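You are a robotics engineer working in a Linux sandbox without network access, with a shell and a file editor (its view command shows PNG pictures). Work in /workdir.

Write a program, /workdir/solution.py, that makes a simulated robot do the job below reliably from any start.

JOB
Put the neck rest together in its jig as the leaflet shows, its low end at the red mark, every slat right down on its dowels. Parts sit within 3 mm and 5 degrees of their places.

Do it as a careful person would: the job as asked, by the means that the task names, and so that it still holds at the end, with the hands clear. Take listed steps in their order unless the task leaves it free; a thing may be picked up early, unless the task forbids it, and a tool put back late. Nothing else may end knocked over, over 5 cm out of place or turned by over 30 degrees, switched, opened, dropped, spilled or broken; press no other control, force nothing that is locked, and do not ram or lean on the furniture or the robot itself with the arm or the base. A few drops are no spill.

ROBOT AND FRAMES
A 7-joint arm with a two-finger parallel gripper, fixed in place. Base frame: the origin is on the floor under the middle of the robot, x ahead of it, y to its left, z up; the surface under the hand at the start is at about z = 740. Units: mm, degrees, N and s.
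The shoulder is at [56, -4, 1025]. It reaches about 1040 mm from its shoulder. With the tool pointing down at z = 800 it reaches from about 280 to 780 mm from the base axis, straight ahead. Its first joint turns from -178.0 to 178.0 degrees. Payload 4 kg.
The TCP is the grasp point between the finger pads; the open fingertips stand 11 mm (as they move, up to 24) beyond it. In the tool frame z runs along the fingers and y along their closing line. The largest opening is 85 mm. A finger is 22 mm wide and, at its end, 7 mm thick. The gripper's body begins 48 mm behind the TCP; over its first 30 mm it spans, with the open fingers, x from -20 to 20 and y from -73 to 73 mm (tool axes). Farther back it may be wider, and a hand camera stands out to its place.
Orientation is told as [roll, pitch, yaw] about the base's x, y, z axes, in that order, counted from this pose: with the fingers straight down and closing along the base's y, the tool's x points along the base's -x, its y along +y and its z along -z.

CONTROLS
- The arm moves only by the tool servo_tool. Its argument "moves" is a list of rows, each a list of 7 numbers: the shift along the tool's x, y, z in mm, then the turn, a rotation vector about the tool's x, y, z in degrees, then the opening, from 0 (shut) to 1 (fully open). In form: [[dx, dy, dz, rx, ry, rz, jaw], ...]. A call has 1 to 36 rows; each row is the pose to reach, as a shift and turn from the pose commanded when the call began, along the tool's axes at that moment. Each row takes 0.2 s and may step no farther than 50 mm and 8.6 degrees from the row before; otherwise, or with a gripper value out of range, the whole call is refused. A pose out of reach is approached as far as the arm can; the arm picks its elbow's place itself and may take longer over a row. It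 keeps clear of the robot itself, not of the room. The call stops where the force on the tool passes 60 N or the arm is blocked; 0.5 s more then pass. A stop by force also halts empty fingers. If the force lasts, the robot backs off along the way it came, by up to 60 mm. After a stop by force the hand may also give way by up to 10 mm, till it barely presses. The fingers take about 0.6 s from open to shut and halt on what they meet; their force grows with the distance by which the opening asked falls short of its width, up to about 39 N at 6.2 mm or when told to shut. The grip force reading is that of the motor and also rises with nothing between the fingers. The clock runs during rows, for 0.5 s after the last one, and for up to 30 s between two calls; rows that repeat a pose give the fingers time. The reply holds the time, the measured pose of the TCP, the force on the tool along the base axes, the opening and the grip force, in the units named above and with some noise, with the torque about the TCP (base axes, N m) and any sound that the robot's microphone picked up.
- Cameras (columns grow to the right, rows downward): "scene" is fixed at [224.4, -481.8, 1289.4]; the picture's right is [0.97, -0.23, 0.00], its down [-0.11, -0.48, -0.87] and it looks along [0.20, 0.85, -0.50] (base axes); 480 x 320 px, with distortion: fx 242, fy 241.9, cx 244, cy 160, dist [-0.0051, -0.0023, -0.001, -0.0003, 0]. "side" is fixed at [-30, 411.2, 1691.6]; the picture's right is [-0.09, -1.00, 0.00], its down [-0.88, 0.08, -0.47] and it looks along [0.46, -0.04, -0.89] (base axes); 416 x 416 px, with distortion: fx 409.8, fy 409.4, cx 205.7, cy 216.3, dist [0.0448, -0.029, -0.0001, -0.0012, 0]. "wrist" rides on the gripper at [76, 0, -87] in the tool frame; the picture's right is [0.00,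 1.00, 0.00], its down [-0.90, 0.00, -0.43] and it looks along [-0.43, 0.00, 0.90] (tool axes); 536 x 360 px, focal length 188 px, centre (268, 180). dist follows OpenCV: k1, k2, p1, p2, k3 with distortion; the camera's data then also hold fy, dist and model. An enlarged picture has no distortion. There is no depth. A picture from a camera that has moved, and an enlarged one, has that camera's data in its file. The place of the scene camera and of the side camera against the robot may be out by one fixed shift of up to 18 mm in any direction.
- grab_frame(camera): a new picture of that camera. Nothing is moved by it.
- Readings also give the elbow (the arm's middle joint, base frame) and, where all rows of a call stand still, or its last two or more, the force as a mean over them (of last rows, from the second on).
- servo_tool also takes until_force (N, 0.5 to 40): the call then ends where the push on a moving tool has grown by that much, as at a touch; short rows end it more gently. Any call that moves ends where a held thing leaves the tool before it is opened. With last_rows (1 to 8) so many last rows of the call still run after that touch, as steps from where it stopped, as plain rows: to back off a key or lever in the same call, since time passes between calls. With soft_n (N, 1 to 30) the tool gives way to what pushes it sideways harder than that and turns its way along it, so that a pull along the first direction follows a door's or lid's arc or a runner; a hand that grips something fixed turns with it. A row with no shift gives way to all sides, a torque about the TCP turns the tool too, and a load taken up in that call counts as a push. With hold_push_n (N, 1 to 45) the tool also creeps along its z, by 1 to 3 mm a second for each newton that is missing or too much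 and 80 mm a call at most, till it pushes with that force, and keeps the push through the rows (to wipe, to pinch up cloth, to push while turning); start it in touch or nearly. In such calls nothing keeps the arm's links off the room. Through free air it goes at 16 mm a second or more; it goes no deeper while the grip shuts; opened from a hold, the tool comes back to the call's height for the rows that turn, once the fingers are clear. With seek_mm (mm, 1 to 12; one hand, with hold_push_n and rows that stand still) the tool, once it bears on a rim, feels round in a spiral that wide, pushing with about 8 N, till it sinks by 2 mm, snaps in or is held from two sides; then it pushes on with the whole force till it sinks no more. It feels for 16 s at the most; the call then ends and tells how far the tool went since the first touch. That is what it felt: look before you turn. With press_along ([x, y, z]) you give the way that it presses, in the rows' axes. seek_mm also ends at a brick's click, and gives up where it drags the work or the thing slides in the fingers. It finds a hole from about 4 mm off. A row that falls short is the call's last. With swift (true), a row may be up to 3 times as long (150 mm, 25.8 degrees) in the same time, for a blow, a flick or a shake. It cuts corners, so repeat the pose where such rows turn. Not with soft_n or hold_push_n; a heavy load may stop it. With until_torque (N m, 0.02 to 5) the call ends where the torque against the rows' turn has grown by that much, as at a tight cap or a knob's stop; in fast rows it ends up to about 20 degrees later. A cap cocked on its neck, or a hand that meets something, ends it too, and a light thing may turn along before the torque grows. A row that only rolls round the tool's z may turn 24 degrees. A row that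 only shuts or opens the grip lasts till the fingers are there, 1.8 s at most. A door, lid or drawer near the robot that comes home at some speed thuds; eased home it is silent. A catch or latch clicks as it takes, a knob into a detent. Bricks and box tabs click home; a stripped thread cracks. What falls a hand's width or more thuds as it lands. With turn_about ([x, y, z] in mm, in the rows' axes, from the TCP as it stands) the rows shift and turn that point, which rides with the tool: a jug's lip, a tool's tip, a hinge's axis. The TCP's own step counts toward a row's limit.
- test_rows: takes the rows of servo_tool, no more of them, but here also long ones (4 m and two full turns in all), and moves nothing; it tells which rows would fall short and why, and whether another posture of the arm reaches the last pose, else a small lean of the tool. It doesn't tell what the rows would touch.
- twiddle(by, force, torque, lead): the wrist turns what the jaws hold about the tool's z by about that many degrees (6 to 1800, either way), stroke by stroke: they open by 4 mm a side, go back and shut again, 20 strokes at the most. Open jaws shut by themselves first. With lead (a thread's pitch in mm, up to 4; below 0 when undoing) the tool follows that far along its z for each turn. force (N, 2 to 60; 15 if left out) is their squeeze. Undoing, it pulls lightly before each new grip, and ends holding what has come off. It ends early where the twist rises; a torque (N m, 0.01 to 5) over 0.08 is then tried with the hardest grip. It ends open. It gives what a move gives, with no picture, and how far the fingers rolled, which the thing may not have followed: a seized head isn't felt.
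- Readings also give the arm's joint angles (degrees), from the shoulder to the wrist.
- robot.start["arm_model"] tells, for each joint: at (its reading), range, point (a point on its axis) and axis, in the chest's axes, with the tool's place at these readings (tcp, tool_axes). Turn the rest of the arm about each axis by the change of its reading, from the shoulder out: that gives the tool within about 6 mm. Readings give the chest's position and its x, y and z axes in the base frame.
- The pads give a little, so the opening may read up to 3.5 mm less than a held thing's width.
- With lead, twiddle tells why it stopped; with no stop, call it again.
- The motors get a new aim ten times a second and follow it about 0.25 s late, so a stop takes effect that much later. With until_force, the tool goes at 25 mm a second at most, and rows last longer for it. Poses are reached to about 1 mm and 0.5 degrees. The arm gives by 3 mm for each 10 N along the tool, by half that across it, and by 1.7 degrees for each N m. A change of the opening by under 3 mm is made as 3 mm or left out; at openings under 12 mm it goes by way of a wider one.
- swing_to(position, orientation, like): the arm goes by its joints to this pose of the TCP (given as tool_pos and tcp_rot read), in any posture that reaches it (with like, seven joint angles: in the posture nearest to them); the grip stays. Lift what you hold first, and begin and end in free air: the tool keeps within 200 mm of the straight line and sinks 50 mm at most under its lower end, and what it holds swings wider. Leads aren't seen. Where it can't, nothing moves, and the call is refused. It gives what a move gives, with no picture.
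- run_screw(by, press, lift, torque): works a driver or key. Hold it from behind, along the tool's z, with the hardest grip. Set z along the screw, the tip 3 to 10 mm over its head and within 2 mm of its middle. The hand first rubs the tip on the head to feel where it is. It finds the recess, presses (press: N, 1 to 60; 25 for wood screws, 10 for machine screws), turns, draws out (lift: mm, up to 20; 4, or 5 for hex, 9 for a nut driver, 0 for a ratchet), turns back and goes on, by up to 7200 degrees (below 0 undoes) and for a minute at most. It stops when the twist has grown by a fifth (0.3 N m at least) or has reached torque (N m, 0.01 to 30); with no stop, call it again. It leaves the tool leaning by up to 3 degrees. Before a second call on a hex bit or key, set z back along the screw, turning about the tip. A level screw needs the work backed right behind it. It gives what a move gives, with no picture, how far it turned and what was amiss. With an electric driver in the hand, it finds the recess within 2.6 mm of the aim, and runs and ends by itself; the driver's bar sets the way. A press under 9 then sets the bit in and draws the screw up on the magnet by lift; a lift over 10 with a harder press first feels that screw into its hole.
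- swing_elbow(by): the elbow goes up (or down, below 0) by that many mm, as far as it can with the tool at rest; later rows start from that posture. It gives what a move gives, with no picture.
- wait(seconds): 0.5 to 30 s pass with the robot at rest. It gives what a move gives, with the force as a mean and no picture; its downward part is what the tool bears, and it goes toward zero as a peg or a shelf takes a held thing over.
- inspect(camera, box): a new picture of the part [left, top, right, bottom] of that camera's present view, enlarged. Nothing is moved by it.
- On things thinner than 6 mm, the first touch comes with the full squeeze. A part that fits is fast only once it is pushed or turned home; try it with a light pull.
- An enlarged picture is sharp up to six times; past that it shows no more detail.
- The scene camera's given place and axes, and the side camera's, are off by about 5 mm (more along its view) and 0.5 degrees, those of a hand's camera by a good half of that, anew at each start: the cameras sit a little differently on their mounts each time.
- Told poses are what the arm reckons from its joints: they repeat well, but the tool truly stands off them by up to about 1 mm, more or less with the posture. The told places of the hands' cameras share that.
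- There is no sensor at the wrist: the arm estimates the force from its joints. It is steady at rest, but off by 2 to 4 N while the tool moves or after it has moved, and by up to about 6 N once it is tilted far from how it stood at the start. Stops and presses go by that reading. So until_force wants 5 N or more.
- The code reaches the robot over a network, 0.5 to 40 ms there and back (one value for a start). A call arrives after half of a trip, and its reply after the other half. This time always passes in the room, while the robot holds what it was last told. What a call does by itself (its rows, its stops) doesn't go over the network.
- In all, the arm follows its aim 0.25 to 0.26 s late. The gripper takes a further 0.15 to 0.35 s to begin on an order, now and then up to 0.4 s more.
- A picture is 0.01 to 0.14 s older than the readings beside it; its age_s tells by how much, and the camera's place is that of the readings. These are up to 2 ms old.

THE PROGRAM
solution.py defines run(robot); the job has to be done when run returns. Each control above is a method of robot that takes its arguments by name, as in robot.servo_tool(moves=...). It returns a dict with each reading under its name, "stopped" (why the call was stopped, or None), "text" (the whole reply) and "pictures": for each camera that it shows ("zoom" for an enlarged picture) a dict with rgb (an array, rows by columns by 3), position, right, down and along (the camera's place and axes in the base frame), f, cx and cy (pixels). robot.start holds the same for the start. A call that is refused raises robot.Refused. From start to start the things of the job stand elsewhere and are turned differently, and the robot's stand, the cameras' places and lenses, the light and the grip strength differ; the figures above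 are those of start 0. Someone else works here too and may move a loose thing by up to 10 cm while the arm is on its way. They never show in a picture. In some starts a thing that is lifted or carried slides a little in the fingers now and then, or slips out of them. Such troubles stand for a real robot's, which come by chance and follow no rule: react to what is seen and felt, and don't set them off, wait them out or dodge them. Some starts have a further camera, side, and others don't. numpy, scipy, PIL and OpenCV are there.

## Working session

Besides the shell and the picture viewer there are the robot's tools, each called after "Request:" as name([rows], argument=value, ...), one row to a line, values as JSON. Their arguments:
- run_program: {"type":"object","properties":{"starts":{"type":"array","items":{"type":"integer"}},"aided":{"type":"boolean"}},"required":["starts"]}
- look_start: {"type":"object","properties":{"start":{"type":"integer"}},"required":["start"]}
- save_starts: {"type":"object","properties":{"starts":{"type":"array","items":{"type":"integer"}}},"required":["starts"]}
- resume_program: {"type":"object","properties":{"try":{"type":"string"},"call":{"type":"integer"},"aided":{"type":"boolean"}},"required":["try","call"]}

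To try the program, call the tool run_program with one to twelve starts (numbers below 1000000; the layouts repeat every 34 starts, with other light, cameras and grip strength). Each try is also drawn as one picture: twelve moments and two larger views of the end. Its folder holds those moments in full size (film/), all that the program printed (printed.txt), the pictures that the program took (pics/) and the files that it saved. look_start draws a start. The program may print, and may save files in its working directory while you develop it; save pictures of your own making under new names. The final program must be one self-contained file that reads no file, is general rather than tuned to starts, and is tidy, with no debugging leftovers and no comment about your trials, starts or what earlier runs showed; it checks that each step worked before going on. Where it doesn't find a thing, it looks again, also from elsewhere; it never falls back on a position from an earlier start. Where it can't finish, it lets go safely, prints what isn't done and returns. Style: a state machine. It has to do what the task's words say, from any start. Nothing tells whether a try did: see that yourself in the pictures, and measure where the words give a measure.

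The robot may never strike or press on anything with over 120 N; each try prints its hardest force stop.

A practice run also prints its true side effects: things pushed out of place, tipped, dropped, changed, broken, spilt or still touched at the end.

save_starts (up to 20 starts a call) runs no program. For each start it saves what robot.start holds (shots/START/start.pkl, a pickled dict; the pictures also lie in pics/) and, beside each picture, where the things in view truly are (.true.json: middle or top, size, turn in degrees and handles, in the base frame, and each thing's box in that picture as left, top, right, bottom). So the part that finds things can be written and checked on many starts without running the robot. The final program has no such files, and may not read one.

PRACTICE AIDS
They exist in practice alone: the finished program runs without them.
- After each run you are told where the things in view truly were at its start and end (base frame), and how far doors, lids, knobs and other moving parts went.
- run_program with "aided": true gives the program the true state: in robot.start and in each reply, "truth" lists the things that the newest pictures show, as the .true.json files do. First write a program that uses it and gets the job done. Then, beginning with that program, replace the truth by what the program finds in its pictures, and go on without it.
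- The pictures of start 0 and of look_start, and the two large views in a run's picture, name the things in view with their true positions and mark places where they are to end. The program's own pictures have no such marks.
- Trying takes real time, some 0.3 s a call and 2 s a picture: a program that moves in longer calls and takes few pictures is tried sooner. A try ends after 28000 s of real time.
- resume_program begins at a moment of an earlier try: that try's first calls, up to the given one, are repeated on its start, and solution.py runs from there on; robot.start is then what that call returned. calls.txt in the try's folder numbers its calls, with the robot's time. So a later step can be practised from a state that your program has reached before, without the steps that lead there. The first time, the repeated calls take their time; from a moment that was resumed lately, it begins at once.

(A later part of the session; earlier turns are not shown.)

View /workdir/runs/044_start204/film.png

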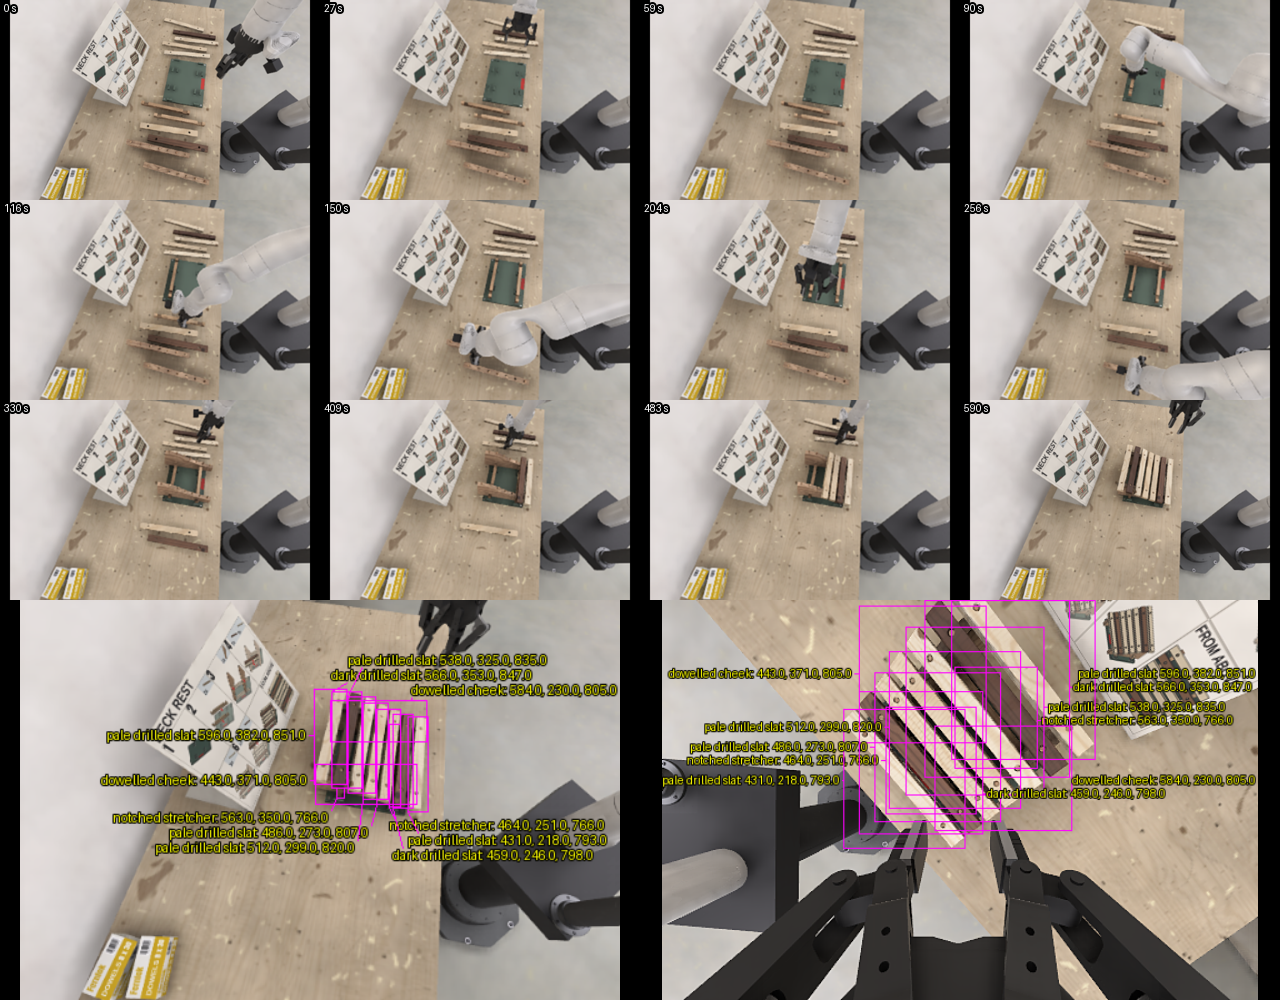

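View /workdir/runs/044_start210/film.png

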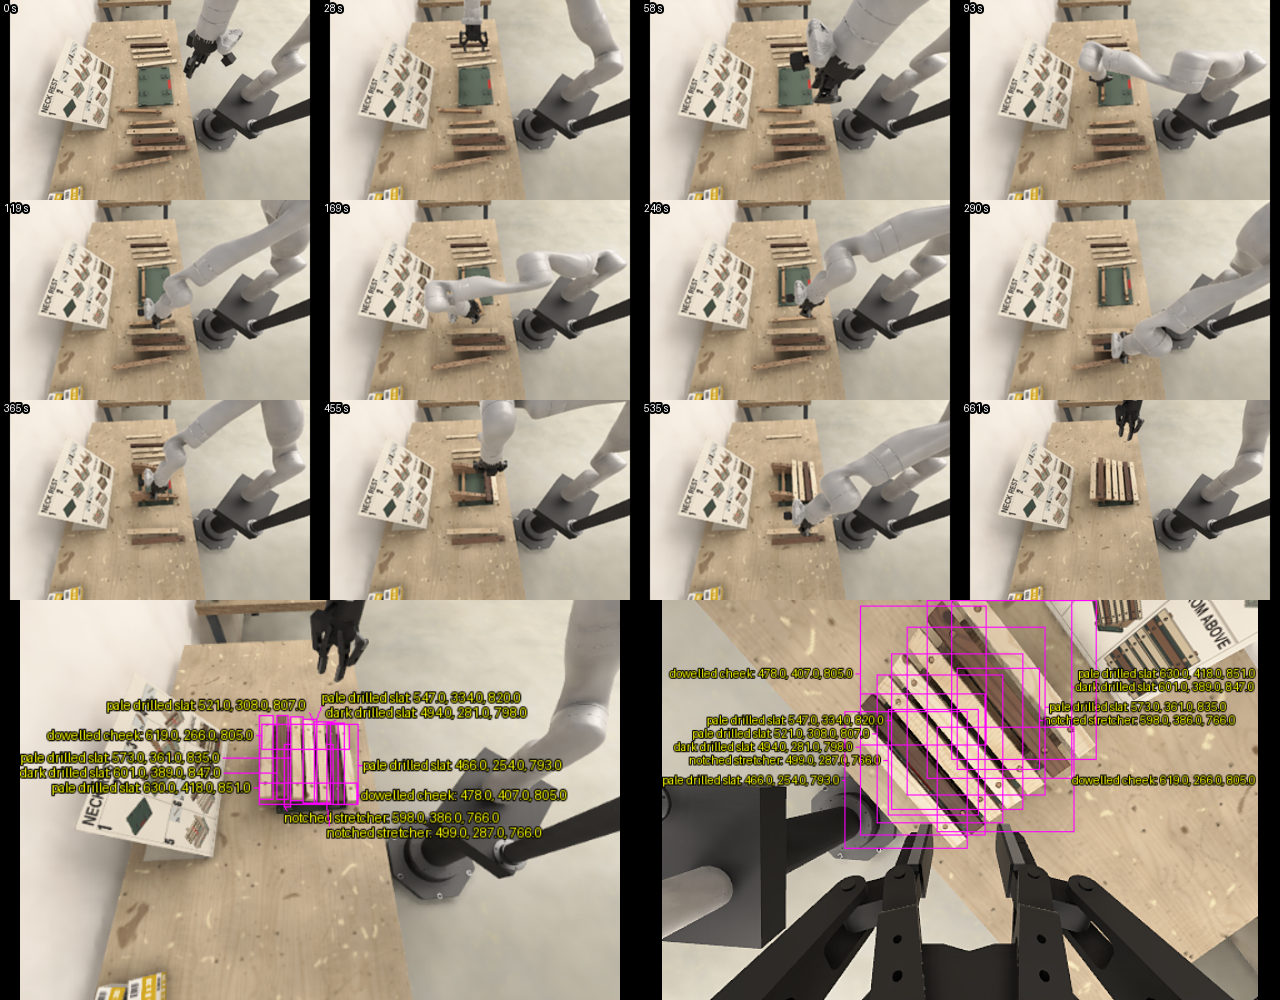

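```bash
cd /workdir; cp solution.py final_044.py; ls runs/044_start204; for d in runs/044*; do echo $d; cat $d/printed.txt; done
```

```text
calls.txt
film
film.png
pics
printed.txt
solution.py
runs/044_start204
In state 'insert': the part slipped out of the fingers
In state 'take': the part slipped out of the fingers
runs/044_start205
runs/044_start206
In state 'approach': the part is no longer where it was seen
runs/044_start207
runs/044_start208
In state 'approach': the part is no longer where it was seen
runs/044_start209
runs/044_start210
In state 'insert': the part slipped out of the fingers
runs/044_start211
runs/044_start212
runs/044_start213
runs/044_start214
In state 'insert': the part slipped out of the fingers
runs/044_start215
In state 'approach': the part is no longer where it was seen
```

Request:
run_program(starts=[216,217,218,219,220,221,222,223,224,225,226])

```text
start 216: the program ran to its end; ended at 504 s after 276 calls; force stops 0; side effects: none; picture: runs/045_start216/film.png
truly, at the start (base frame, mm): notched stretcher middle [344.0, 459.0, 754.0], turned 38.0 degrees; notched stretcher middle [290.0, 486.0, 754.0], turned 45.0 degrees; dowelled cheek middle [220.0, 635.0, 793.0], turned -43.0 degrees; dowelled cheek middle [132.0, 676.0, 793.0], turned -61.0 degrees; pale drilled slat middle [549.0, 146.0, 747.0], turned 46.0 degrees; dark drilled slat middle [729.0, 66.0, 747.0], turned 46.0 degrees; pale drilled slat middle [614.0, 121.0, 747.0], turned 45.0 degrees; pale drilled slat middle [676.0, 98.0, 747.0], turned 46.0 degrees; pale drilled slat middle [218.0, 487.0, 747.0], turned 44.0 degrees; dark drilled slat middle [179.0, 530.0, 747.0], turned 45.0 degrees; pale drilled slat middle [747.0, -49.0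, 747.0], turned 37.0 degrees
truly, at the end (base frame, mm): notched stretcher middle [492.0, 350.0, 766.0], turned -45.0 degrees; notched stretcher middle [393.0, 251.0, 766.0], turned -45.0 degrees; dowelled cheek middle [513.0, 230.0, 805.0], turned -45.0 degrees; dowelled cheek middle [372.0, 371.0, 805.0], turned -45.0 degrees; pale drilled slat middle [360.0, 218.0, 793.0], turned -45.0 degrees; dark drilled slat middle [388.0, 246.0, 798.0], turned -45.0 degrees; pale drilled slat middle [415.0, 273.0, 807.0], turned -45.0 degrees; pale drilled slat middle [441.0, 299.0, 820.0], turned -45.0 degrees; pale drilled slat middle [524.0, 383.0, 851.0], turned -45.0 degrees; dark drilled slat middle [495.0, 353.0, 847.0], turned -45.0 degrees; pale drilled slat middle [467.0, 325.0, 835.0], turned -45.0 degrees

start 217: the program ran to its end; ended at 753 s after 351 calls; force stops 0; side effects: none; picture: runs/045_start217/film.png
truly, at the start (base frame, mm): notched stretcher middle [255.0, 507.0, 754.0], turned 53.0 degrees; notched stretcher middle [241.0, 565.0, 754.0], turned 45.0 degrees; dowelled cheek middle [110.0, 669.0, 793.0], turned -44.0 degrees; dowelled cheek middle [97.0, 793.0, 793.0], turned -67.0 degrees; pale drilled slat middle [539.0, 259.0, 747.0], turned 46.0 degrees; dark drilled slat middle [694.0, 174.0, 747.0], turned 45.0 degrees; pale drilled slat middle [606.0, 259.0, 747.0], turned 45.0 degrees; pale drilled slat middle [654.0, 228.0, 747.0], turned 47.0 degrees; pale drilled slat middle [188.0, 587.0, 747.0], turned 42.0 degrees; dark drilled slat middle [124.0, 620.0, 747.0], turned 45.0 degrees; pale drilled slat middle [746.0, 89.0, 747.0], turned -132.0 degrees
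truly, at the end (base frame, mm): notched stretcher middle [456.0, 456.0, 766.0], turned 135.0 degrees; notched stretcher middle [357.0, 357.0, 766.0], turned 135.0 degrees; dowelled cheek middle [478.0, 336.0, 805.0], turned -45.0 degrees; dowelled cheek middle [337.0, 477.0, 805.0], turned -45.0 degrees; pale drilled slat middle [324.0, 324.0, 793.0], turned 135.0 degrees; dark drilled slat middle [352.0, 352.0, 798.0], turned 135.0 degrees; pale drilled slat middle [379.0, 379.0, 807.0], turned 135.0 degrees; pale drilled slat middle [405.0, 405.0, 820.0], turned 135.0 degrees; pale drilled slat middle [431.0, 431.0, 835.0], turned 135.0 degrees; dark drilled slat middle [460.0, 458.0, 847.0], turned 135.0 degrees; pale drilled slat middle [489.0, 488.0, 851.0], turned -45.0 degrees
In state 'insert': the part slipped out of the fingers
In state 'carry_aside': the part slipped out of the fingers
In state 'insert': the part slipped out of the fingers
In state 'approach': the part is no longer where it was seen
In state 'take': the part slipped out of the fingers

start 218: the program ran to its end; ended at 532 s after 278 calls; force stops 0; side effects: none; picture: runs/045_start218/film.png
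truly, at the start (base frame, mm): notched stretcher middle [420.0, 70.0, 754.0], turned 3.0 degrees; notched stretcher middle [470.0, 129.0, 754.0], turned 0.0 degrees; dowelled cheek middle [477.0, 300.0, 793.0], turned -90.0 degrees; dowelled cheek middle [566.0, 340.0, 793.0], turned -92.0 degrees; pale drilled slat middle [541.0, -296.0, 747.0], turned 0.0 degrees; dark drilled slat middle [484.0, -473.0, 747.0], turned 3.0 degrees; pale drilled slat middle [477.0, -346.0, 747.0], turned -2.0 degrees; pale drilled slat middle [502.0, -412.0, 747.0], turned 176.0 degrees; pale drilled slat middle [523.0, 171.0, 747.0], turned -179.0 degrees; dark drilled slat middle [536.0, 255.0, 747.0], turned -1.0 degrees; pale drilled slat middle [503.0, -553.0, 747.0], turned 11.0 degrees
truly, at the end (base frame, mm): notched stretcher middle [545.0, -100.0, 766.0], turned -90.0 degrees; notched stretcher middle [405.0, -100.0, 766.0], turned -90.0 degrees; dowelled cheek middle [476.0, -200.0, 805.0], turned -90.0 degrees; dowelled cheek middle [476.0, 0.0, 805.0], turned -90.0 degrees; pale drilled slat middle [359.0, -100.0, 793.0], turned -90.0 degrees; dark drilled slat middle [398.0, -100.0, 798.0], turned -90.0 degrees; pale drilled slat middle [436.0, -100.0, 807.0], turned 90.0 degrees; pale drilled slat middle [473.0, -100.0, 820.0], turned -90.0 degrees; pale drilled slat middle [591.0, -100.0, 851.0], turned 90.0 degrees; dark drilled slat middle [550.0, -100.0, 847.0], turned -90.0 degrees; pale drilled slat middle [510.0, -99.0, 835.0], turned 90.0 degrees

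start 219: the program ran to its end; ended at 555 s after 283 calls; force stops 0; side effects: none; picture: runs/045_start219/film.png
truly, at the start (base frame, mm): notched stretcher middle [426.0, 69.0, 754.0], turned 5.0 degrees; notched stretcher middle [471.0, 113.0, 754.0], turned 0.0 degrees; dowelled cheek middle [512.0, 292.0, 793.0], turned -86.0 degrees; dowelled cheek middle [444.0, 375.0, 793.0], turned -76.0 degrees; pale drilled slat middle [466.0, -289.0, 747.0], turned 2.0 degrees; dark drilled slat middle [510.0, -482.0, 747.0], turned -4.0 degrees; pale drilled slat middle [458.0, -349.0, 747.0], turned -2.0 degrees; pale drilled slat middle [501.0, -414.0, 747.0], turned 1.0 degrees; pale drilled slat middle [470.0, 183.0, 747.0], turned 0.0 degrees; dark drilled slat middle [435.0, 229.0, 747.0], turned 0.0 degrees; pale drilled slat middle [535.0, -555.0, 747.0], turned -1.0 degrees
truly, at the end (base frame, mm): notched stretcher middle [545.0, -100.0, 766.0], turned -90.0 degrees; notched stretcher middle [405.0, -100.0, 766.0], turned -90.0 degrees; dowelled cheek middle [475.0, -200.0, 805.0], turned -90.0 degrees; dowelled cheek middle [475.0, 0.0, 805.0], turned -90.0 degrees; pale drilled slat middle [359.0, -100.0, 793.0], turned -90.0 degrees; dark drilled slat middle [398.0, -100.0, 798.0], turned -90.0 degrees; pale drilled slat middle [436.0, -100.0, 807.0], turned 90.0 degrees; pale drilled slat middle [473.0, -100.0, 820.0], turned 90.0 degrees; pale drilled slat middle [591.0, -100.0, 851.0], turned -90.0 degrees; dark drilled slat middle [550.0, -101.0, 847.0], turned -90.0 degrees; pale drilled slat middle [510.0, -100.0, 835.0], turned 90.0 degrees
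In state 'insert': the part slipped out of the fingers

start 220: the program ran to its end; ended at 49 s after 36 calls; force stops 0; side effects: none; picture: runs/045_start220/film.png
truly, at the start (base frame, mm): notched stretcher middle [244.0, 515.0, 754.0], turned -142.0 degrees; notched stretcher middle [16.0, 773.0, 754.0], turned 28.0 degrees; dowelled cheek middle [115.0, 670.0, 793.0], turned -42.0 degrees; dowelled cheek middle [35.0, 681.0, 793.0], turned -46.0 degrees; pale drilled slat middle [472.0, 215.0, 747.0], turned 36.0 degrees; dark drilled slat middle [649.0, 111.0, 747.0], turned 43.0 degrees; pale drilled slat middle [560.0, 201.0, 747.0], turned 44.0 degrees; pale drilled slat middle [568.0, 125.0, 747.0], turned 47.0 degrees; pale drilled slat middle [161.0, 512.0, 747.0], turned 46.0 degrees; dark drilled slat middle [209.0, 655.0, 747.0], turned 49.0 degrees; pale drilled slat middle [646.0, 29.0, 747.0], turned 44.0 degrees
truly, at the end (base frame, mm): notched stretcher middle [244.0, 515.0, 754.0], turned -142.0 degrees; notched stretcher middle [16.0, 773.0, 754.0], turned 28.0 degrees; dowelled cheek middle [115.0, 670.0, 793.0], turned -42.0 degrees; dowelled cheek middle [35.0, 681.0, 793.0], turned -46.0 degrees; pale drilled slat middle [472.0, 215.0, 747.0], turned 36.0 degrees; dark drilled slat middle [649.0, 111.0, 747.0], turned 43.0 degrees; pale drilled slat middle [560.0, 201.0, 747.0], turned 44.0 degrees; pale drilled slat middle [568.0, 125.0, 747.0], turned 47.0 degrees; pale drilled slat middle [161.0, 512.0, 747.0], turned 46.0 degrees; dark drilled slat middle [209.0, 655.0, 747.0], turned 49.0 degrees; pale drilled slat middle [646.0, 29.0, 747.0], turned 44.0 degrees; leaflet middle [628.0, 522.0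, 873.0], turned -47.0 degrees
In state 'locate_jig': a move fell short
In state 'locate_jig': a move fell short
In state 'locate_jig': a move fell short
In state 'locate_jig': a move fell short
In state 'locate_jig': a move fell short
In state 'locate_jig': a move fell short
In state 'locate_jig': a move fell short
In state 'locate_jig': a move fell short
In state 'locate_jig': a move fell short
In state 'locate_jig': a move fell short
In state 'locate_jig': a move fell short
In state 'locate_jig': a move fell short
In state 'locate_jig': a move fell short
In state 'locate_jig': a move fell short
In state 'locate_jig': a move fell short
In state 'locate_jig': a move fell short
In state 'locate_jig': a move fell short
Not done: part 1 (stretcher), part 2 (stretcher), part 3 (cheek), part 4 (cheek), part 5 (pale), part 6 (dark), part 7 (pale), part 8 (pale), part 9 (pale), part 10 (dark), part 11 (pale)

start 221: the program ran to its end; ended at 545 s after 286 calls; force stops 0; side effects: none; picture: runs/045_start221/film.png
truly, at the start (base frame, mm): notched stretcher middle [390.0, 572.0, 754.0], turned -135.0 degrees; notched stretcher middle [391.0, 644.0, 754.0], turned -141.0 degrees; dowelled cheek middle [195.0, 682.0, 793.0], turned -45.0 degrees; dowelled cheek middle [194.0, 796.0, 793.0], turned -62.0 degrees; pale drilled slat middle [582.0, 241.0, 747.0], turned -129.0 degrees; dark drilled slat middle [713.0, 118.0, 747.0], turned 44.0 degrees; pale drilled slat middle [665.0, 241.0, 747.0], turned 45.0 degrees; pale drilled slat middle [699.0, 201.0, 747.0], turned 48.0 degrees; pale drilled slat middle [263.0, 596.0, 747.0], turned 46.0 degrees; dark drilled slat middle [247.0, 661.0, 747.0], turned 49.0 degrees; pale drilled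 slat middle [854.0, 156.0, 747.0], turned 47.0 degrees
truly, at the end (base frame, mm): notched stretcher middle [527.0, 457.0, 766.0], turned 135.0 degrees; notched stretcher middle [428.0, 357.0, 766.0], turned 135.0 degrees; dowelled cheek middle [548.0, 336.0, 805.0], turned -45.0 degrees; dowelled cheek middle [407.0, 478.0, 805.0], turned -45.0 degrees; pale drilled slat middle [395.0, 324.0, 793.0], turned 135.0 degrees; dark drilled slat middle [529.0, 460.0, 847.0], turned -45.0 degrees; pale drilled slat middle [450.0, 379.0, 807.0], turned -45.0 degrees; pale drilled slat middle [476.0, 405.0, 820.0], turned -45.0 degrees; pale drilled slat middle [502.0, 432.0, 835.0], turned -45.0 degrees; dark drilled slat middle [423.0, 352.0, 798.0], turned -45.0 degrees; pale drilled slat middle [559.0, 489.0, 851.0], turned -45.0 degrees
In state 'approach': the part is no longer where it was seen

start 222: the program ran to its end; ended at 526 s after 270 calls; force stops 0; side effects: none; picture: runs/045_start222/film.png
truly, at the start (base frame, mm): notched stretcher middle [437.0, 27.0, 754.0], turned 9.0 degrees; notched stretcher middle [449.0, 92.0, 754.0], turned 0.0 degrees; dowelled cheek middle [520.0, 255.0, 793.0], turned -89.0 degrees; dowelled cheek middle [505.0, 309.0, 793.0], turned -89.0 degrees; pale drilled slat middle [490.0, -328.0, 747.0], turned 7.0 degrees; dark drilled slat middle [466.0, -527.0, 747.0], turned 4.0 degrees; pale drilled slat middle [474.0, -402.0, 747.0], turned -1.0 degrees; pale drilled slat middle [488.0, -462.0, 747.0], turned -3.0 degrees; pale drilled slat middle [441.0, 139.0, 747.0], turned -2.0 degrees; dark drilled slat middle [463.0, 207.0, 747.0], turned -1.0 degrees; pale drilled slat middle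 [492.0, -582.0, 747.0], turned 0.0 degrees
truly, at the end (base frame, mm): notched stretcher middle [545.0, -151.0, 766.0], turned -90.0 degrees; notched stretcher middle [405.0, -151.0, 766.0], turned -90.0 degrees; dowelled cheek middle [475.0, -51.0, 805.0], turned -90.0 degrees; dowelled cheek middle [475.0, -251.0, 805.0], turned -90.0 degrees; pale drilled slat middle [359.0, -150.0, 793.0], turned -90.0 degrees; dark drilled slat middle [398.0, -151.0, 798.0], turned 90.0 degrees; pale drilled slat middle [436.0, -150.0, 807.0], turned 90.0 degrees; pale drilled slat middle [473.0, -151.0, 820.0], turned 90.0 degrees; pale drilled slat middle [591.0, -151.0, 851.0], turned -90.0 degrees; dark drilled slat middle [550.0, -151.0, 847.0], turned -90.0 degrees; pale drilled slat middle [510.0, -151.0, 835.0], turned 90.0 degrees

start 223: the program ran to its end; ended at 542 s after 288 calls; force stops 0; side effects: none; picture: runs/045_start223/film.png
truly, at the start (base frame, mm): notched stretcher middle [332.0, 440.0, 754.0], turned 48.0 degrees; notched stretcher middle [263.0, 447.0, 754.0], turned 47.0 degrees; dowelled cheek middle [141.0, 561.0, 793.0], turned -45.0 degrees; dowelled cheek middle [79.0, 610.0, 793.0], turned -56.0 degrees; pale drilled slat middle [567.0, 163.0, 747.0], turned 40.0 degrees; dark drilled slat middle [692.0, 9.0, 747.0], turned 56.0 degrees; pale drilled slat middle [611.0, 119.0, 747.0], turned 44.0 degrees; pale drilled slat middle [650.0, 71.0, 747.0], turned 46.0 degrees; pale drilled slat middle [240.0, 499.0, 747.0], turned 41.0 degrees; dark drilled slat middle [215.0, 577.0, 747.0], turned 45.0 degrees; pale drilled slat middle [823.0, -12.0, 747.0], turned 55.0 degrees
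truly, at the end (base frame, mm): notched stretcher middle [492.0, 350.0, 766.0], turned -45.0 degrees; notched stretcher middle [393.0, 251.0, 766.0], turned -45.0 degrees; dowelled cheek middle [513.0, 230.0, 805.0], turned -45.0 degrees; dowelled cheek middle [371.0, 370.0, 805.0], turned -45.0 degrees; pale drilled slat middle [360.0, 217.0, 793.0], turned -45.0 degrees; dark drilled slat middle [495.0, 353.0, 847.0], turned -45.0 degrees; pale drilled slat middle [414.0, 272.0, 807.0], turned -45.0 degrees; pale drilled slat middle [440.0, 298.0, 820.0], turned -45.0 degrees; pale drilled slat middle [467.0, 325.0, 835.0], turned -45.0 degrees; dark drilled slat middle [388.0, 245.0, 798.0], turned -45.0 degrees; pale drilled slat middle [524.0, 382.0, 851.0], turned -45.0 degrees; leaflet middle [640.0, 551.0, 873.0], turned -46.0 degrees
In state 'approach': the part is no longer where it was seen

start 224: the program ran to its end; ended at 500 s after 271 calls; force stops 0; side effects: none; picture: runs/045_start224/film.png
truly, at the start (base frame, mm): notched stretcher middle [239.0, 487.0, 754.0], turned 42.0 degrees; notched stretcher middle [199.0, 521.0, 754.0], turned 47.0 degrees; dowelled cheek middle [86.0, 642.0, 793.0], turned -45.0 degrees; dowelled cheek middle [9.0, 662.0, 793.0], turned -47.0 degrees; pale drilled slat middle [517.0, 243.0, 747.0], turned 50.0 degrees; dark drilled slat middle [654.0, 112.0, 747.0], turned 54.0 degrees; pale drilled slat middle [573.0, 208.0, 747.0], turned 47.0 degrees; pale drilled slat middle [585.0, 150.0, 747.0], turned 45.0 degrees; pale drilled slat middle [150.0, 557.0, 747.0], turned 48.0 degrees; dark drilled slat middle [122.0, 610.0, 747.0], turned 46.0 degrees; pale drilled slat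 middle [719.0, 66.0, 747.0], turned 42.0 degrees
truly, at the end (base frame, mm): notched stretcher middle [421.0, 421.0, 766.0], turned 135.0 degrees; notched stretcher middle [322.0, 322.0, 766.0], turned 135.0 degrees; dowelled cheek middle [443.0, 301.0, 805.0], turned -45.0 degrees; dowelled cheek middle [301.0, 442.0, 805.0], turned -45.0 degrees; pale drilled slat middle [290.0, 289.0, 793.0], turned 135.0 degrees; dark drilled slat middle [424.0, 424.0, 847.0], turned 135.0 degrees; pale drilled slat middle [453.0, 453.0, 851.0], turned 135.0 degrees; pale drilled slat middle [396.0, 396.0, 835.0], turned 135.0 degrees; pale drilled slat middle [344.0, 344.0, 807.0], turned 135.0 degrees; dark drilled slat middle [317.0, 316.0, 798.0], turned 135.0 degrees; pale drilled slat middle [370.0, 370.0, 820.0], turned 135.0 degrees; leaflet middle [568.0, 578.0, 873.0], turned -50.0 degrees

start 225: the program ran to its end; ended at 695 s after 347 calls; force stops 0; side effects: none; picture: runs/045_start225/film.png
truly, at the start (base frame, mm): notched stretcher middle [372.0, 480.0, 754.0], turned 39.0 degrees; notched stretcher middle [326.0, 527.0, 754.0], turned 49.0 degrees; dowelled cheek middle [231.0, 652.0, 793.0], turned -48.0 degrees; dowelled cheek middle [219.0, 767.0, 793.0], turned -30.0 degrees; pale drilled slat middle [639.0, 216.0, 747.0], turned 45.0 degrees; dark drilled slat middle [815.0, 109.0, 747.0], turned 46.0 degrees; pale drilled slat middle [691.0, 195.0, 747.0], turned 42.0 degrees; pale drilled slat middle [720.0, 142.0, 747.0], turned 46.0 degrees; pale drilled slat middle [273.0, 544.0, 747.0], turned 46.0 degrees; dark drilled slat middle [265.0, 615.0, 747.0], turned 44.0 degrees; pale drilled slat middle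 [812.0, 23.0, 747.0], turned 48.0 degrees
truly, at the end (base frame, mm): notched stretcher middle [563.0, 421.0, 766.0], turned -45.0 degrees; notched stretcher middle [463.0, 322.0, 766.0], turned -45.0 degrees; dowelled cheek middle [584.0, 301.0, 805.0], turned -45.0 degrees; dowelled cheek middle [442.0, 442.0, 805.0], turned -45.0 degrees; pale drilled slat middle [430.0, 289.0, 793.0], turned -45.0 degrees; dark drilled slat middle [566.0, 424.0, 847.0], turned -45.0 degrees; pale drilled slat middle [485.0, 344.0, 807.0], turned -45.0 degrees; pale drilled slat middle [538.0, 396.0, 835.0], turned -45.0 degrees; pale drilled slat middle [512.0, 370.0, 820.0], turned -45.0 degrees; dark drilled slat middle [458.0, 317.0, 798.0], turned -45.0 degrees; pale drilled slat middle [595.0, 453.0, 851.0], turned -45.0 degrees
In state 'insert': the part slipped out of the fingers
In state 'approach': the part is no longer where it was seen
In state 'insert': the part slipped out of the fingers

start 226: the program ran to its end; ended at 485 s after 263 calls; force stops 0; side effects: none; picture: runs/045_start226/film.png
truly, at the start (base frame, mm): notched stretcher middle [249.0, 424.0, 754.0], turned 55.0 degrees; notched stretcher middle [241.0, 494.0, 754.0], turned 45.0 degrees; dowelled cheek middle [122.0, 616.0, 793.0], turned -48.0 degrees; dowelled cheek middle [100.0, 669.0, 793.0], turned -47.0 degrees; pale drilled slat middle [530.0, 194.0, 747.0], turned 48.0 degrees; dark drilled slat middle [657.0, 53.0, 747.0], turned 47.0 degrees; pale drilled slat middle [586.0, 150.0, 747.0], turned 45.0 degrees; pale drilled slat middle [627.0, 114.0, 747.0], turned 43.0 degrees; pale drilled slat middle [187.0, 511.0, 747.0], turned 40.0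 degrees; dark drilled slat middle [162.0, 573.0, 747.0], turned 45.0 degrees; pale drilled slat middle [707.0, -11.0, 747.0], turned 35.0 degrees
truly, at the end (base frame, mm): notched stretcher middle [456.0, 386.0, 766.0], turned -45.0 degrees; notched stretcher middle [357.0, 287.0, 766.0], turned -45.0 degrees; dowelled cheek middle [478.0, 266.0, 805.0], turned -45.0 degrees; dowelled cheek middle [336.0, 407.0, 805.0], turned -45.0 degrees; pale drilled slat middle [324.0, 254.0, 793.0], turned -45.0 degrees; dark drilled slat middle [459.0, 389.0, 847.0], turned -45.0 degrees; pale drilled slat middle [489.0, 419.0, 851.0], turned -45.0 degrees; pale drilled slat middle [379.0, 309.0, 807.0], turned -45.0 degrees; pale drilled slat middle [431.0, 361.0, 835.0], turned -45.0 degrees; dark drilled slat middle [352.0, 282.0, 798.0], turned -45.0 degrees; pale drilled slat middle [405.0, 335.0, 820.0], turned -45.0 degrees; leaflet middle [621.0, 570.0, 873.0], turned -27.0 degrees
```

Request:
run_program(starts=[227,228,229,230,231,232,233,234,235,236,237])

```text
start 227: the program ran to its end; ended at 556 s after 291 calls; force stops 0; side effects: none; picture: runs/046_start227/film.png
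truly, at the start (base frame, mm): notched stretcher middle [306.0, 429.0, 754.0], turned 46.0 degrees; notched stretcher middle [278.0, 477.0, 754.0], turned 48.0 degrees; dowelled cheek middle [233.0, 651.0, 793.0], turned -40.0 degrees; dowelled cheek middle [157.0, 673.0, 793.0], turned -40.0 degrees; pale drilled slat middle [576.0, 175.0, 747.0], turned 37.0 degrees; dark drilled slat middle [701.0, 41.0, 747.0], turned 47.0 degrees; pale drilled slat middle [617.0, 116.0, 747.0], turned 46.0 degrees; pale drilled slat middle [645.0, 61.0, 747.0], turned 46.0 degrees; pale drilled slat middle [217.0, 480.0, 747.0], turned 44.0 degrees; dark drilled slat middle [197.0, 538.0, 747.0], turned 45.0 degrees; pale drilled slat middle [742.0, -29.0, 747.0], turned -131.0 degrees; leaflet middle [694.0, 484.0, 873.0], turned -56.0 degrees
truly, at the end (base frame, mm): notched stretcher middle [491.0, 350.0, 766.0], turned -45.0 degrees; notched stretcher middle [392.0, 251.0, 766.0], turned -45.0 degrees; dowelled cheek middle [513.0, 229.0, 805.0], turned -45.0 degrees; dowelled cheek middle [371.0, 371.0, 805.0], turned -45.0 degrees; pale drilled slat middle [360.0, 218.0, 793.0], turned -45.0 degrees; dark drilled slat middle [494.0, 353.0, 847.0], turned -45.0 degrees; pale drilled slat middle [414.0, 272.0, 807.0], turned 135.0 degrees; pale drilled slat middle [440.0, 298.0, 820.0], turned -45.0 degrees; pale drilled slat middle [524.0, 382.0, 851.0], turned -45.0 degrees; dark drilled slat middle [388.0, 245.0, 798.0], turned -45.0 degrees; pale drilled slat middle [467.0, 325.0, 835.0], turned 135.0 degrees; leaflet middle [694.0, 484.0, 873.0], turned -56.0 degrees
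In state 'insert': the part slipped out of the fingers

start 228: the program ran to its end; ended at 562 s after 288 calls; force stops 0; side effects: none; picture: runs/046_start228/film.png
truly, at the start (base frame, mm): notched stretcher middle [336.0, 455.0, 754.0], turned 50.0 degrees; notched stretcher middle [276.0, 459.0, 754.0], turned 45.0 degrees; dowelled cheek middle [147.0, 579.0, 793.0], turned -45.0 degrees; dowelled cheek middle [89.0, 635.0, 793.0], turned -45.0 degrees; pale drilled slat middle [623.0, 218.0, 747.0], turned 44.0 degrees; dark drilled slat middle [706.0, 32.0, 747.0], turned 46.0 degrees; pale drilled slat middle [641.0, 143.0, 747.0], turned 42.0 degrees; pale drilled slat middle [643.0, 53.0, 747.0], turned 43.0 degrees; pale drilled slat middle [277.0, 524.0, 747.0], turned 44.0 degrees; dark drilled slat middle [174.0, 521.0, 747.0], turned -132.0 degrees; pale drilled slat middle [739.0, -45.0, 747.0], turned 58.0 degrees
truly, at the end (base frame, mm): notched stretcher middle [492.0, 350.0, 766.0], turned -45.0 degrees; notched stretcher middle [393.0, 251.0, 766.0], turned -45.0 degrees; dowelled cheek middle [513.0, 230.0, 805.0], turned -45.0 degrees; dowelled cheek middle [372.0, 372.0, 805.0], turned -45.0 degrees; pale drilled slat middle [359.0, 219.0, 793.0], turned -45.0 degrees; dark drilled slat middle [387.0, 246.0, 798.0], turned -45.0 degrees; pale drilled slat middle [414.0, 273.0, 807.0], turned -45.0 degrees; pale drilled slat middle [441.0, 299.0, 820.0], turned -45.0 degrees; pale drilled slat middle [466.0, 325.0, 835.0], turned -45.0 degrees; dark drilled slat middle [495.0, 353.0, 847.0], turned 135.0 degrees; pale drilled slat middle [524.0, 382.0, 851.0], turned -45.0 degrees
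In state 'approach': the part is no longer where it was seen

start 229: the program ran to its end; ended at 501 s after 271 calls; force stops 0; side effects: none; picture: runs/046_start229/film.png
truly, at the start (base frame, mm): notched stretcher middle [423.0, 133.0, 754.0], turned -5.0 degrees; notched stretcher middle [470.0, 179.0, 754.0], turned 0.0 degrees; dowelled cheek middle [509.0, 347.0, 793.0], turned -92.0 degrees; dowelled cheek middle [482.0, 412.0, 793.0], turned -99.0 degrees; pale drilled slat middle [515.0, -237.0, 747.0], turned -6.0 degrees; dark drilled slat middle [484.0, -427.0, 747.0], turned -1.0 degrees; pale drilled slat middle [473.0, -301.0, 747.0], turned -2.0 degrees; pale drilled slat middle [491.0, -355.0, 747.0], turned 0.0 degrees; pale drilled slat middle [507.0, 222.0, 747.0], turned 2.0 degrees; dark drilled slat middle [503.0, 290.0, 747.0], turned 0.0 degrees; pale drilled slat middle [481.0, -522.0, 747.0], turned 18.0 degrees
truly, at the end (base frame, mm): notched stretcher middle [545.0, -50.0, 766.0], turned -90.0 degrees; notched stretcher middle [405.0, -50.0, 766.0], turned -90.0 degrees; dowelled cheek middle [475.0, 50.0, 805.0], turned -90.0 degrees; dowelled cheek middle [474.0, -150.0, 805.0], turned -90.0 degrees; pale drilled slat middle [358.0, -49.0, 793.0], turned 90.0 degrees; dark drilled slat middle [397.0, -49.0, 798.0], turned -90.0 degrees; pale drilled slat middle [435.0, -49.0, 807.0], turned -90.0 degrees; pale drilled slat middle [472.0, -50.0, 820.0], turned -90.0 degrees; pale drilled slat middle [590.0, -51.0, 851.0], turned -90.0 degrees; dark drilled slat middle [549.0, -50.0, 847.0], turned -90.0 degrees; pale drilled slat middle [510.0, -50.0, 835.0], turned -90.0 degrees; leaflet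 middle [829.0, -92.0, 873.0], turned -97.0 degrees

start 230: the program ran to its end; ended at 497 s after 269 calls; force stops 0; side effects: none; picture: runs/046_start230/film.png
truly, at the start (base frame, mm): notched stretcher middle [352.0, 374.0, 754.0], turned 45.0 degrees; notched stretcher middle [349.0, 466.0, 754.0], turned 51.0 degrees; dowelled cheek middle [236.0, 583.0, 793.0], turned -45.0 degrees; dowelled cheek middle [180.0, 630.0, 793.0], turned -46.0 degrees; pale drilled slat middle [642.0, 181.0, 747.0], turned 47.0 degrees; dark drilled slat middle [842.0, 66.0, 747.0], turned 42.0 degrees; pale drilled slat middle [726.0, 171.0, 747.0], turned 46.0 degrees; pale drilled slat middle [740.0, 93.0, 747.0], turned 45.0 degrees; pale drilled slat middle [282.0, 475.0, 747.0], turned 46.0 degrees; dark drilled slat middle [251.0, 524.0, 747.0], turned 46.0 degrees; pale drilled slat middle [819.0, -47.0, 747.0], turned 43.0 degrees
truly, at the end (base frame, mm): notched stretcher middle [562.0, 350.0, 766.0], turned -45.0 degrees; notched stretcher middle [464.0, 251.0, 766.0], turned -45.0 degrees; dowelled cheek middle [584.0, 230.0, 805.0], turned -45.0 degrees; dowelled cheek middle [442.0, 371.0, 805.0], turned -45.0 degrees; pale drilled slat middle [431.0, 218.0, 793.0], turned -45.0 degrees; dark drilled slat middle [565.0, 353.0, 847.0], turned -45.0 degrees; pale drilled slat middle [485.0, 273.0, 807.0], turned -45.0 degrees; pale drilled slat middle [512.0, 299.0, 820.0], turned -45.0 degrees; pale drilled slat middle [595.0, 382.0, 851.0], turned -45.0 degrees; dark drilled slat middle [458.0, 246.0, 798.0], turned -45.0 degrees; pale drilled slat middle [538.0, 325.0, 835.0], turned -45.0 degrees

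start 231: the program ran to its end; ended at 489 s after 271 calls; force stops 0; side effects: none; picture: runs/046_start231/film.png
truly, at the start (base frame, mm): notched stretcher middle [254.0, 601.0, 754.0], turned 46.0 degrees; notched stretcher middle [227.0, 628.0, 754.0], turned 43.0 degrees; dowelled cheek middle [134.0, 777.0, 793.0], turned -47.0 degrees; dowelled cheek middle [49.0, 813.0, 793.0], turned -39.0 degrees; pale drilled slat middle [527.0, 339.0, 747.0], turned 41.0 degrees; dark drilled slat middle [693.0, 187.0, 747.0], turned 42.0 degrees; pale drilled slat middle [558.0, 284.0, 747.0], turned 47.0 degrees; pale drilled slat middle [626.0, 253.0, 747.0], turned 43.0 degrees; pale drilled slat middle [190.0, 661.0, 747.0], turned 48.0 degrees; dark drilled slat middle [161.0, 728.0, 747.0], turned 41.0 degrees; pale drilled slat middle [736.0, 142.0, 747.0], turned 46.0 degrees
truly, at the end (base frame, mm): notched stretcher middle [456.0, 527.0, 766.0], turned 135.0 degrees; notched stretcher middle [357.0, 428.0, 766.0], turned 135.0 degrees; dowelled cheek middle [478.0, 407.0, 805.0], turned -45.0 degrees; dowelled cheek middle [336.0, 549.0, 805.0], turned -45.0 degrees; pale drilled slat middle [325.0, 395.0, 793.0], turned 135.0 degrees; dark drilled slat middle [352.0, 423.0, 798.0], turned 135.0 degrees; pale drilled slat middle [379.0, 450.0, 807.0], turned 135.0 degrees; pale drilled slat middle [405.0, 476.0, 820.0], turned 135.0 degrees; pale drilled slat middle [431.0, 503.0, 835.0], turned 135.0 degrees; dark drilled slat middle [460.0, 530.0, 847.0], turned 135.0 degrees; pale drilled slat middle [488.0, 560.0, 851.0], turned 135.0 degrees

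start 232: the program ran to its end; ended at 616 s after 307 calls; force stops 0; side effects: none; picture: runs/046_start232/film.png
truly, at the start (base frame, mm): notched stretcher middle [248.0, 491.0, 754.0], turned 47.0 degrees; notched stretcher middle [245.0, 563.0, 754.0], turned 50.0 degrees; dowelled cheek middle [117.0, 659.0, 793.0], turned -44.0 degrees; dowelled cheek middle [22.0, 645.0, 793.0], turned -41.0 degrees; pale drilled slat middle [527.0, 256.0, 747.0], turned 50.0 degrees; dark drilled slat middle [722.0, 173.0, 747.0], turned 43.0 degrees; pale drilled slat middle [544.0, 181.0, 747.0], turned 42.0 degrees; pale drilled slat middle [636.0, 169.0, 747.0], turned 43.0 degrees; pale drilled slat middle [149.0, 543.0, 747.0], turned 45.0 degrees; dark drilled slat middle [133.0, 598.0, 747.0], turned 44.0 degrees; pale drilled slat middle [700.0, 52.0, 747.0], turned 39.0 degrees
truly, at the end (base frame, mm): notched stretcher middle [421.0, 421.0, 766.0], turned 135.0 degrees; notched stretcher middle [322.0, 322.0, 766.0], turned 135.0 degrees; dowelled cheek middle [301.0, 442.0, 805.0], turned -45.0 degrees; dowelled cheek middle [442.0, 300.0, 805.0], turned -45.0 degrees; pale drilled slat middle [289.0, 289.0, 793.0], turned 135.0 degrees; dark drilled slat middle [316.0, 317.0, 798.0], turned 135.0 degrees; pale drilled slat middle [454.0, 452.0, 851.0], turned 135.0 degrees; pale drilled slat middle [344.0, 343.0, 807.0], turned 135.0 degrees; pale drilled slat middle [396.0, 396.0, 835.0], turned 135.0 degrees; dark drilled slat middle [424.0, 423.0, 847.0], turned 135.0 degrees; pale drilled slat middle [369.0, 370.0, 820.0], turned 135.0 degrees; leaflet middle [559.0, 639.0, 873.0], turned -50.0 degrees
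In state 'approach': the part is no longer where it was seen

start 233: the program ran to its end; ended at 542 s after 289 calls; force stops 0; side effects: none; picture: runs/046_start233/film.png
truly, at the start (base frame, mm): notched stretcher middle [287.0, 468.0, 754.0], turned 38.0 degrees; notched stretcher middle [236.0, 486.0, 754.0], turned 45.0 degrees; dowelled cheek middle [107.0, 603.0, 793.0], turned -47.0 degrees; dowelled cheek middle [61.0, 683.0, 793.0], turned -45.0 degrees; pale drilled slat middle [522.0, 186.0, 747.0], turned 39.0 degrees; dark drilled slat middle [667.0, 86.0, 747.0], turned 47.0 degrees; pale drilled slat middle [575.0, 149.0, 747.0], turned 46.0 degrees; pale drilled slat middle [675.0, 166.0, 747.0], turned 46.0 degrees; pale drilled slat middle [209.0, 524.0, 747.0], turned 46.0 degrees; dark drilled slat middle [135.0, 563.0, 747.0], turned 45.0 degrees; pale drilled slat middle [699.0, 10.0, 747.0], turned 38.0 degrees
truly, at the end (base frame, mm): notched stretcher middle [455.0, 385.0, 766.0], turned -45.0 degrees; notched stretcher middle [356.0, 286.0, 766.0], turned -45.0 degrees; dowelled cheek middle [477.0, 265.0, 805.0], turned -45.0 degrees; dowelled cheek middle [335.0, 407.0, 805.0], turned -45.0 degrees; pale drilled slat middle [323.0, 253.0, 793.0], turned -45.0 degrees; dark drilled slat middle [458.0, 388.0, 847.0], turned -45.0 degrees; pale drilled slat middle [378.0, 308.0, 807.0], turned -45.0 degrees; pale drilled slat middle [487.0, 418.0, 851.0], turned -45.0 degrees; pale drilled slat middle [430.0, 361.0, 835.0], turned -45.0 degrees; dark drilled slat middle [351.0, 281.0, 798.0], turned -45.0 degrees; pale drilled slat middle [404.0, 334.0, 820.0], turned -45.0 degrees; leaflet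 middle [684.0, 555.0, 873.0], turned -34.0 degrees
In state 'approach': the part is no longer where it was seen

start 234: the program ran to its end; ended at 582 s after 292 calls; force stops 0; side effects: none; picture: runs/046_start234/film.png
truly, at the start (base frame, mm): notched stretcher middle [296.0, 542.0, 754.0], turned 53.0 degrees; notched stretcher middle [31.0, 695.0, 754.0], turned -130.0 degrees; dowelled cheek middle [181.0, 665.0, 793.0], turned -43.0 degrees; dowelled cheek middle [80.0, 636.0, 793.0], turned -47.0 degrees; pale drilled slat middle [582.0, 250.0, 747.0], turned 45.0 degrees; dark drilled slat middle [699.0, 92.0, 747.0], turned -144.0 degrees; pale drilled slat middle [629.0, 189.0, 747.0], turned 46.0 degrees; pale drilled slat middle [621.0, 115.0, 747.0], turned 45.0 degrees; pale drilled slat middle [187.0, 519.0, 747.0], turned 46.0 degrees; dark drilled slat middle [134.0, 553.0, 747.0], turned 45.0 degrees; pale drilled slat middle [746.0, 7.0, 747.0], turned 47.0 degrees
truly, at the end (base frame, mm): notched stretcher middle [456.0, 385.0, 766.0], turned -45.0 degrees; notched stretcher middle [357.0, 286.0, 766.0], turned 135.0 degrees; dowelled cheek middle [336.0, 406.0, 805.0], turned -45.0 degrees; dowelled cheek middle [477.0, 265.0, 805.0], turned -45.0 degrees; pale drilled slat middle [324.0, 253.0, 793.0], turned -45.0 degrees; dark drilled slat middle [351.0, 281.0, 798.0], turned 135.0 degrees; pale drilled slat middle [431.0, 360.0, 835.0], turned -45.0 degrees; pale drilled slat middle [489.0, 417.0, 851.0], turned -45.0 degrees; pale drilled slat middle [405.0, 334.0, 820.0], turned -45.0 degrees; dark drilled slat middle [459.0, 388.0, 847.0], turned -45.0 degrees; pale drilled slat middle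 [379.0, 308.0, 807.0], turned -45.0 degrees
In state 'approach': the part is no longer where it was seen

start 235: the program ran to its end; ended at 512 s after 269 calls; force stops 0; side effects: none; picture: runs/046_start235/film.png
truly, at the start (base frame, mm): notched stretcher middle [346.0, 466.0, 754.0], turned 41.0 degrees; notched stretcher middle [344.0, 552.0, 754.0], turned 45.0 degrees; dowelled cheek middle [212.0, 647.0, 793.0], turned -45.0 degrees; dowelled cheek middle [151.0, 695.0, 793.0], turned -60.0 degrees; pale drilled slat middle [635.0, 239.0, 747.0], turned 47.0 degrees; dark drilled slat middle [786.0, 98.0, 747.0], turned 42.0 degrees; pale drilled slat middle [735.0, 242.0, 747.0], turned 44.0 degrees; pale drilled slat middle [766.0, 184.0, 747.0], turned 40.0 degrees; pale drilled slat middle [293.0, 562.0, 747.0], turned 45.0 degrees; dark drilled slat middle [250.0, 609.0, 747.0], turned 49.0 degrees; pale drilled slat middle [845.0, 40.0, 747.0], turned 34.0 degrees
truly, at the end (base frame, mm): notched stretcher middle [563.0, 421.0, 766.0], turned -45.0 degrees; notched stretcher middle [463.0, 322.0, 766.0], turned -45.0 degrees; dowelled cheek middle [584.0, 301.0, 805.0], turned -45.0 degrees; dowelled cheek middle [442.0, 442.0, 805.0], turned -45.0 degrees; pale drilled slat middle [430.0, 290.0, 793.0], turned -45.0 degrees; dark drilled slat middle [566.0, 424.0, 847.0], turned -45.0 degrees; pale drilled slat middle [485.0, 343.0, 807.0], turned -45.0 degrees; pale drilled slat middle [538.0, 396.0, 835.0], turned -45.0 degrees; pale drilled slat middle [511.0, 370.0, 820.0], turned -45.0 degrees; dark drilled slat middle [458.0, 317.0, 798.0], turned -45.0 degrees; pale drilled slat middle [595.0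, 453.0, 851.0], turned -45.0 degrees

start 236: the program ran to its end; ended at 536 s after 283 calls; force stops 0; side effects: none; picture: runs/046_start236/film.png
truly, at the start (base frame, mm): notched stretcher middle [328.0, 444.0, 754.0], turned 46.0 degrees; notched stretcher middle [304.0, 469.0, 754.0], turned 44.0 degrees; dowelled cheek middle [222.0, 632.0, 793.0], turned -42.0 degrees; dowelled cheek middle [148.0, 661.0, 793.0], turned -38.0 degrees; pale drilled slat middle [596.0, 208.0, 747.0], turned 43.0 degrees; dark drilled slat middle [766.0, 91.0, 747.0], turned 46.0 degrees; pale drilled slat middle [622.0, 150.0, 747.0], turned 44.0 degrees; pale drilled slat middle [711.0, 119.0, 747.0], turned 45.0 degrees; pale drilled slat middle [276.0, 540.0, 747.0], turned 43.0 degrees; dark drilled slat middle [233.0, 574.0, 747.0], turned 45.0 degrees; pale drilled slat middle [858.0, 82.0, 747.0], turned 50.0 degrees
truly, at the end (base frame, mm): notched stretcher middle [527.0, 385.0, 766.0], turned -45.0 degrees; notched stretcher middle [428.0, 286.0, 766.0], turned -45.0 degrees; dowelled cheek middle [549.0, 265.0, 805.0], turned -45.0 degrees; dowelled cheek middle [407.0, 406.0, 805.0], turned -45.0 degrees; pale drilled slat middle [395.0, 254.0, 793.0], turned -45.0 degrees; dark drilled slat middle [530.0, 388.0, 847.0], turned -45.0 degrees; pale drilled slat middle [450.0, 308.0, 807.0], turned -45.0 degrees; pale drilled slat middle [502.0, 360.0, 835.0], turned -45.0 degrees; pale drilled slat middle [476.0, 334.0, 820.0], turned -45.0 degrees; dark drilled slat middle [423.0, 281.0, 798.0], turned -45.0 degrees; pale drilled slat middle [560.0, 417.0, 851.0], turned -45.0 degrees
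In state 'take': the part slipped out of the fingers

start 237: the program ran to its end; ended at 649 s after 317 calls; force stops 0; side effects: none; picture: runs/046_start237/film.png
truly, at the start (base frame, mm): notched stretcher middle [447.0, 79.0, 754.0], turned 8.0 degrees; notched stretcher middle [470.0, 129.0, 754.0], turned 0.0 degrees; dowelled cheek middle [465.0, 288.0, 793.0], turned -92.0 degrees; dowelled cheek middle [542.0, 386.0, 793.0], turned -106.0 degrees; pale drilled slat middle [462.0, -281.0, 747.0], turned -3.0 degrees; dark drilled slat middle [500.0, -470.0, 747.0], turned -3.0 degrees; pale drilled slat middle [475.0, -349.0, 747.0], turned 4.0 degrees; pale drilled slat middle [454.0, -405.0, 747.0], turned -1.0 degrees; pale drilled slat middle [601.0, 178.0, 747.0], turned 3.0 degrees; dark drilled slat middle [470.0, 241.0, 747.0], turned 0.0 degrees; pale drilled slat middle [471.0, -554.0, 747.0], turned 8.0 degrees; leaflet middle [835.0, -231.0, 873.0], turned -99.0 degrees
truly, at the end (base frame, mm): notched stretcher middle [545.0, -101.0, 766.0], turned -90.0 degrees; notched stretcher middle [405.0, -100.0, 766.0], turned -90.0 degrees; dowelled cheek middle [474.0, -200.0, 805.0], turned -90.0 degrees; dowelled cheek middle [474.0, 0.0, 805.0], turned -90.0 degrees; pale drilled slat middle [358.0, -100.0, 793.0], turned -90.0 degrees; dark drilled slat middle [397.0, -100.0, 798.0], turned -90.0 degrees; pale drilled slat middle [435.0, -100.0, 807.0], turned 90.0 degrees; pale drilled slat middle [472.0, -100.0, 820.0], turned 90.0 degrees; pale drilled slat middle [590.0, -101.0, 851.0], turned -90.0 degrees; dark drilled slat middle [549.0, -100.0, 847.0], turned -90.0 degrees; pale drilled slat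 middle [509.0, -100.0, 835.0], turned 90.0 degrees
In state 'take': the part slipped out of the fingers
In state 'approach': the part is no longer where it was seen
In state 'insert': the part slipped out of the fingers
```

```bash
cd /workdir; cat runs/045_start220/calls.txt; ls runs/045_start220/pics | head -30
```

```text
1 4.2 s servo_tool
2 8.5 s servo_tool
3 11.9 s servo_tool
4 13.3 s servo_tool
5 14.2 s servo_tool
6 15.3 s servo_tool
7 16.2 s servo_tool
8 17.5 s servo_tool
9 18.4 s servo_tool
10 20.1 s servo_tool
11 21.0 s servo_tool
12 22.1 s servo_tool
13 23.0 s servo_tool
14 24.2 s servo_tool
15 25.0 s servo_tool
16 26.9 s servo_tool
17 28.6 s servo_tool
18 29.9 s servo_tool
19 30.8 s servo_tool
20 32.1 s servo_tool
21 33.0 s servo_tool
22 34.1 s servo_tool
23 35.0 s servo_tool
24 36.2 s servo_tool
25 37.0 s servo_tool
26 38.3 s servo_tool
27 39.2 s servo_tool
28 40.5 s servo_tool
29 41.4 s servo_tool
30 42.7 s servo_tool
31 43.6 s servo_tool
32 44.9 s servo_tool
33 45.8 s servo_tool
34 47.1 s servo_tool
35 48.0 s servo_tool
36 49.2 s servo_tool
000_scene.json
000_scene.png
000_side.json
000_side.png
000_wrist.json
000_wrist.png
```

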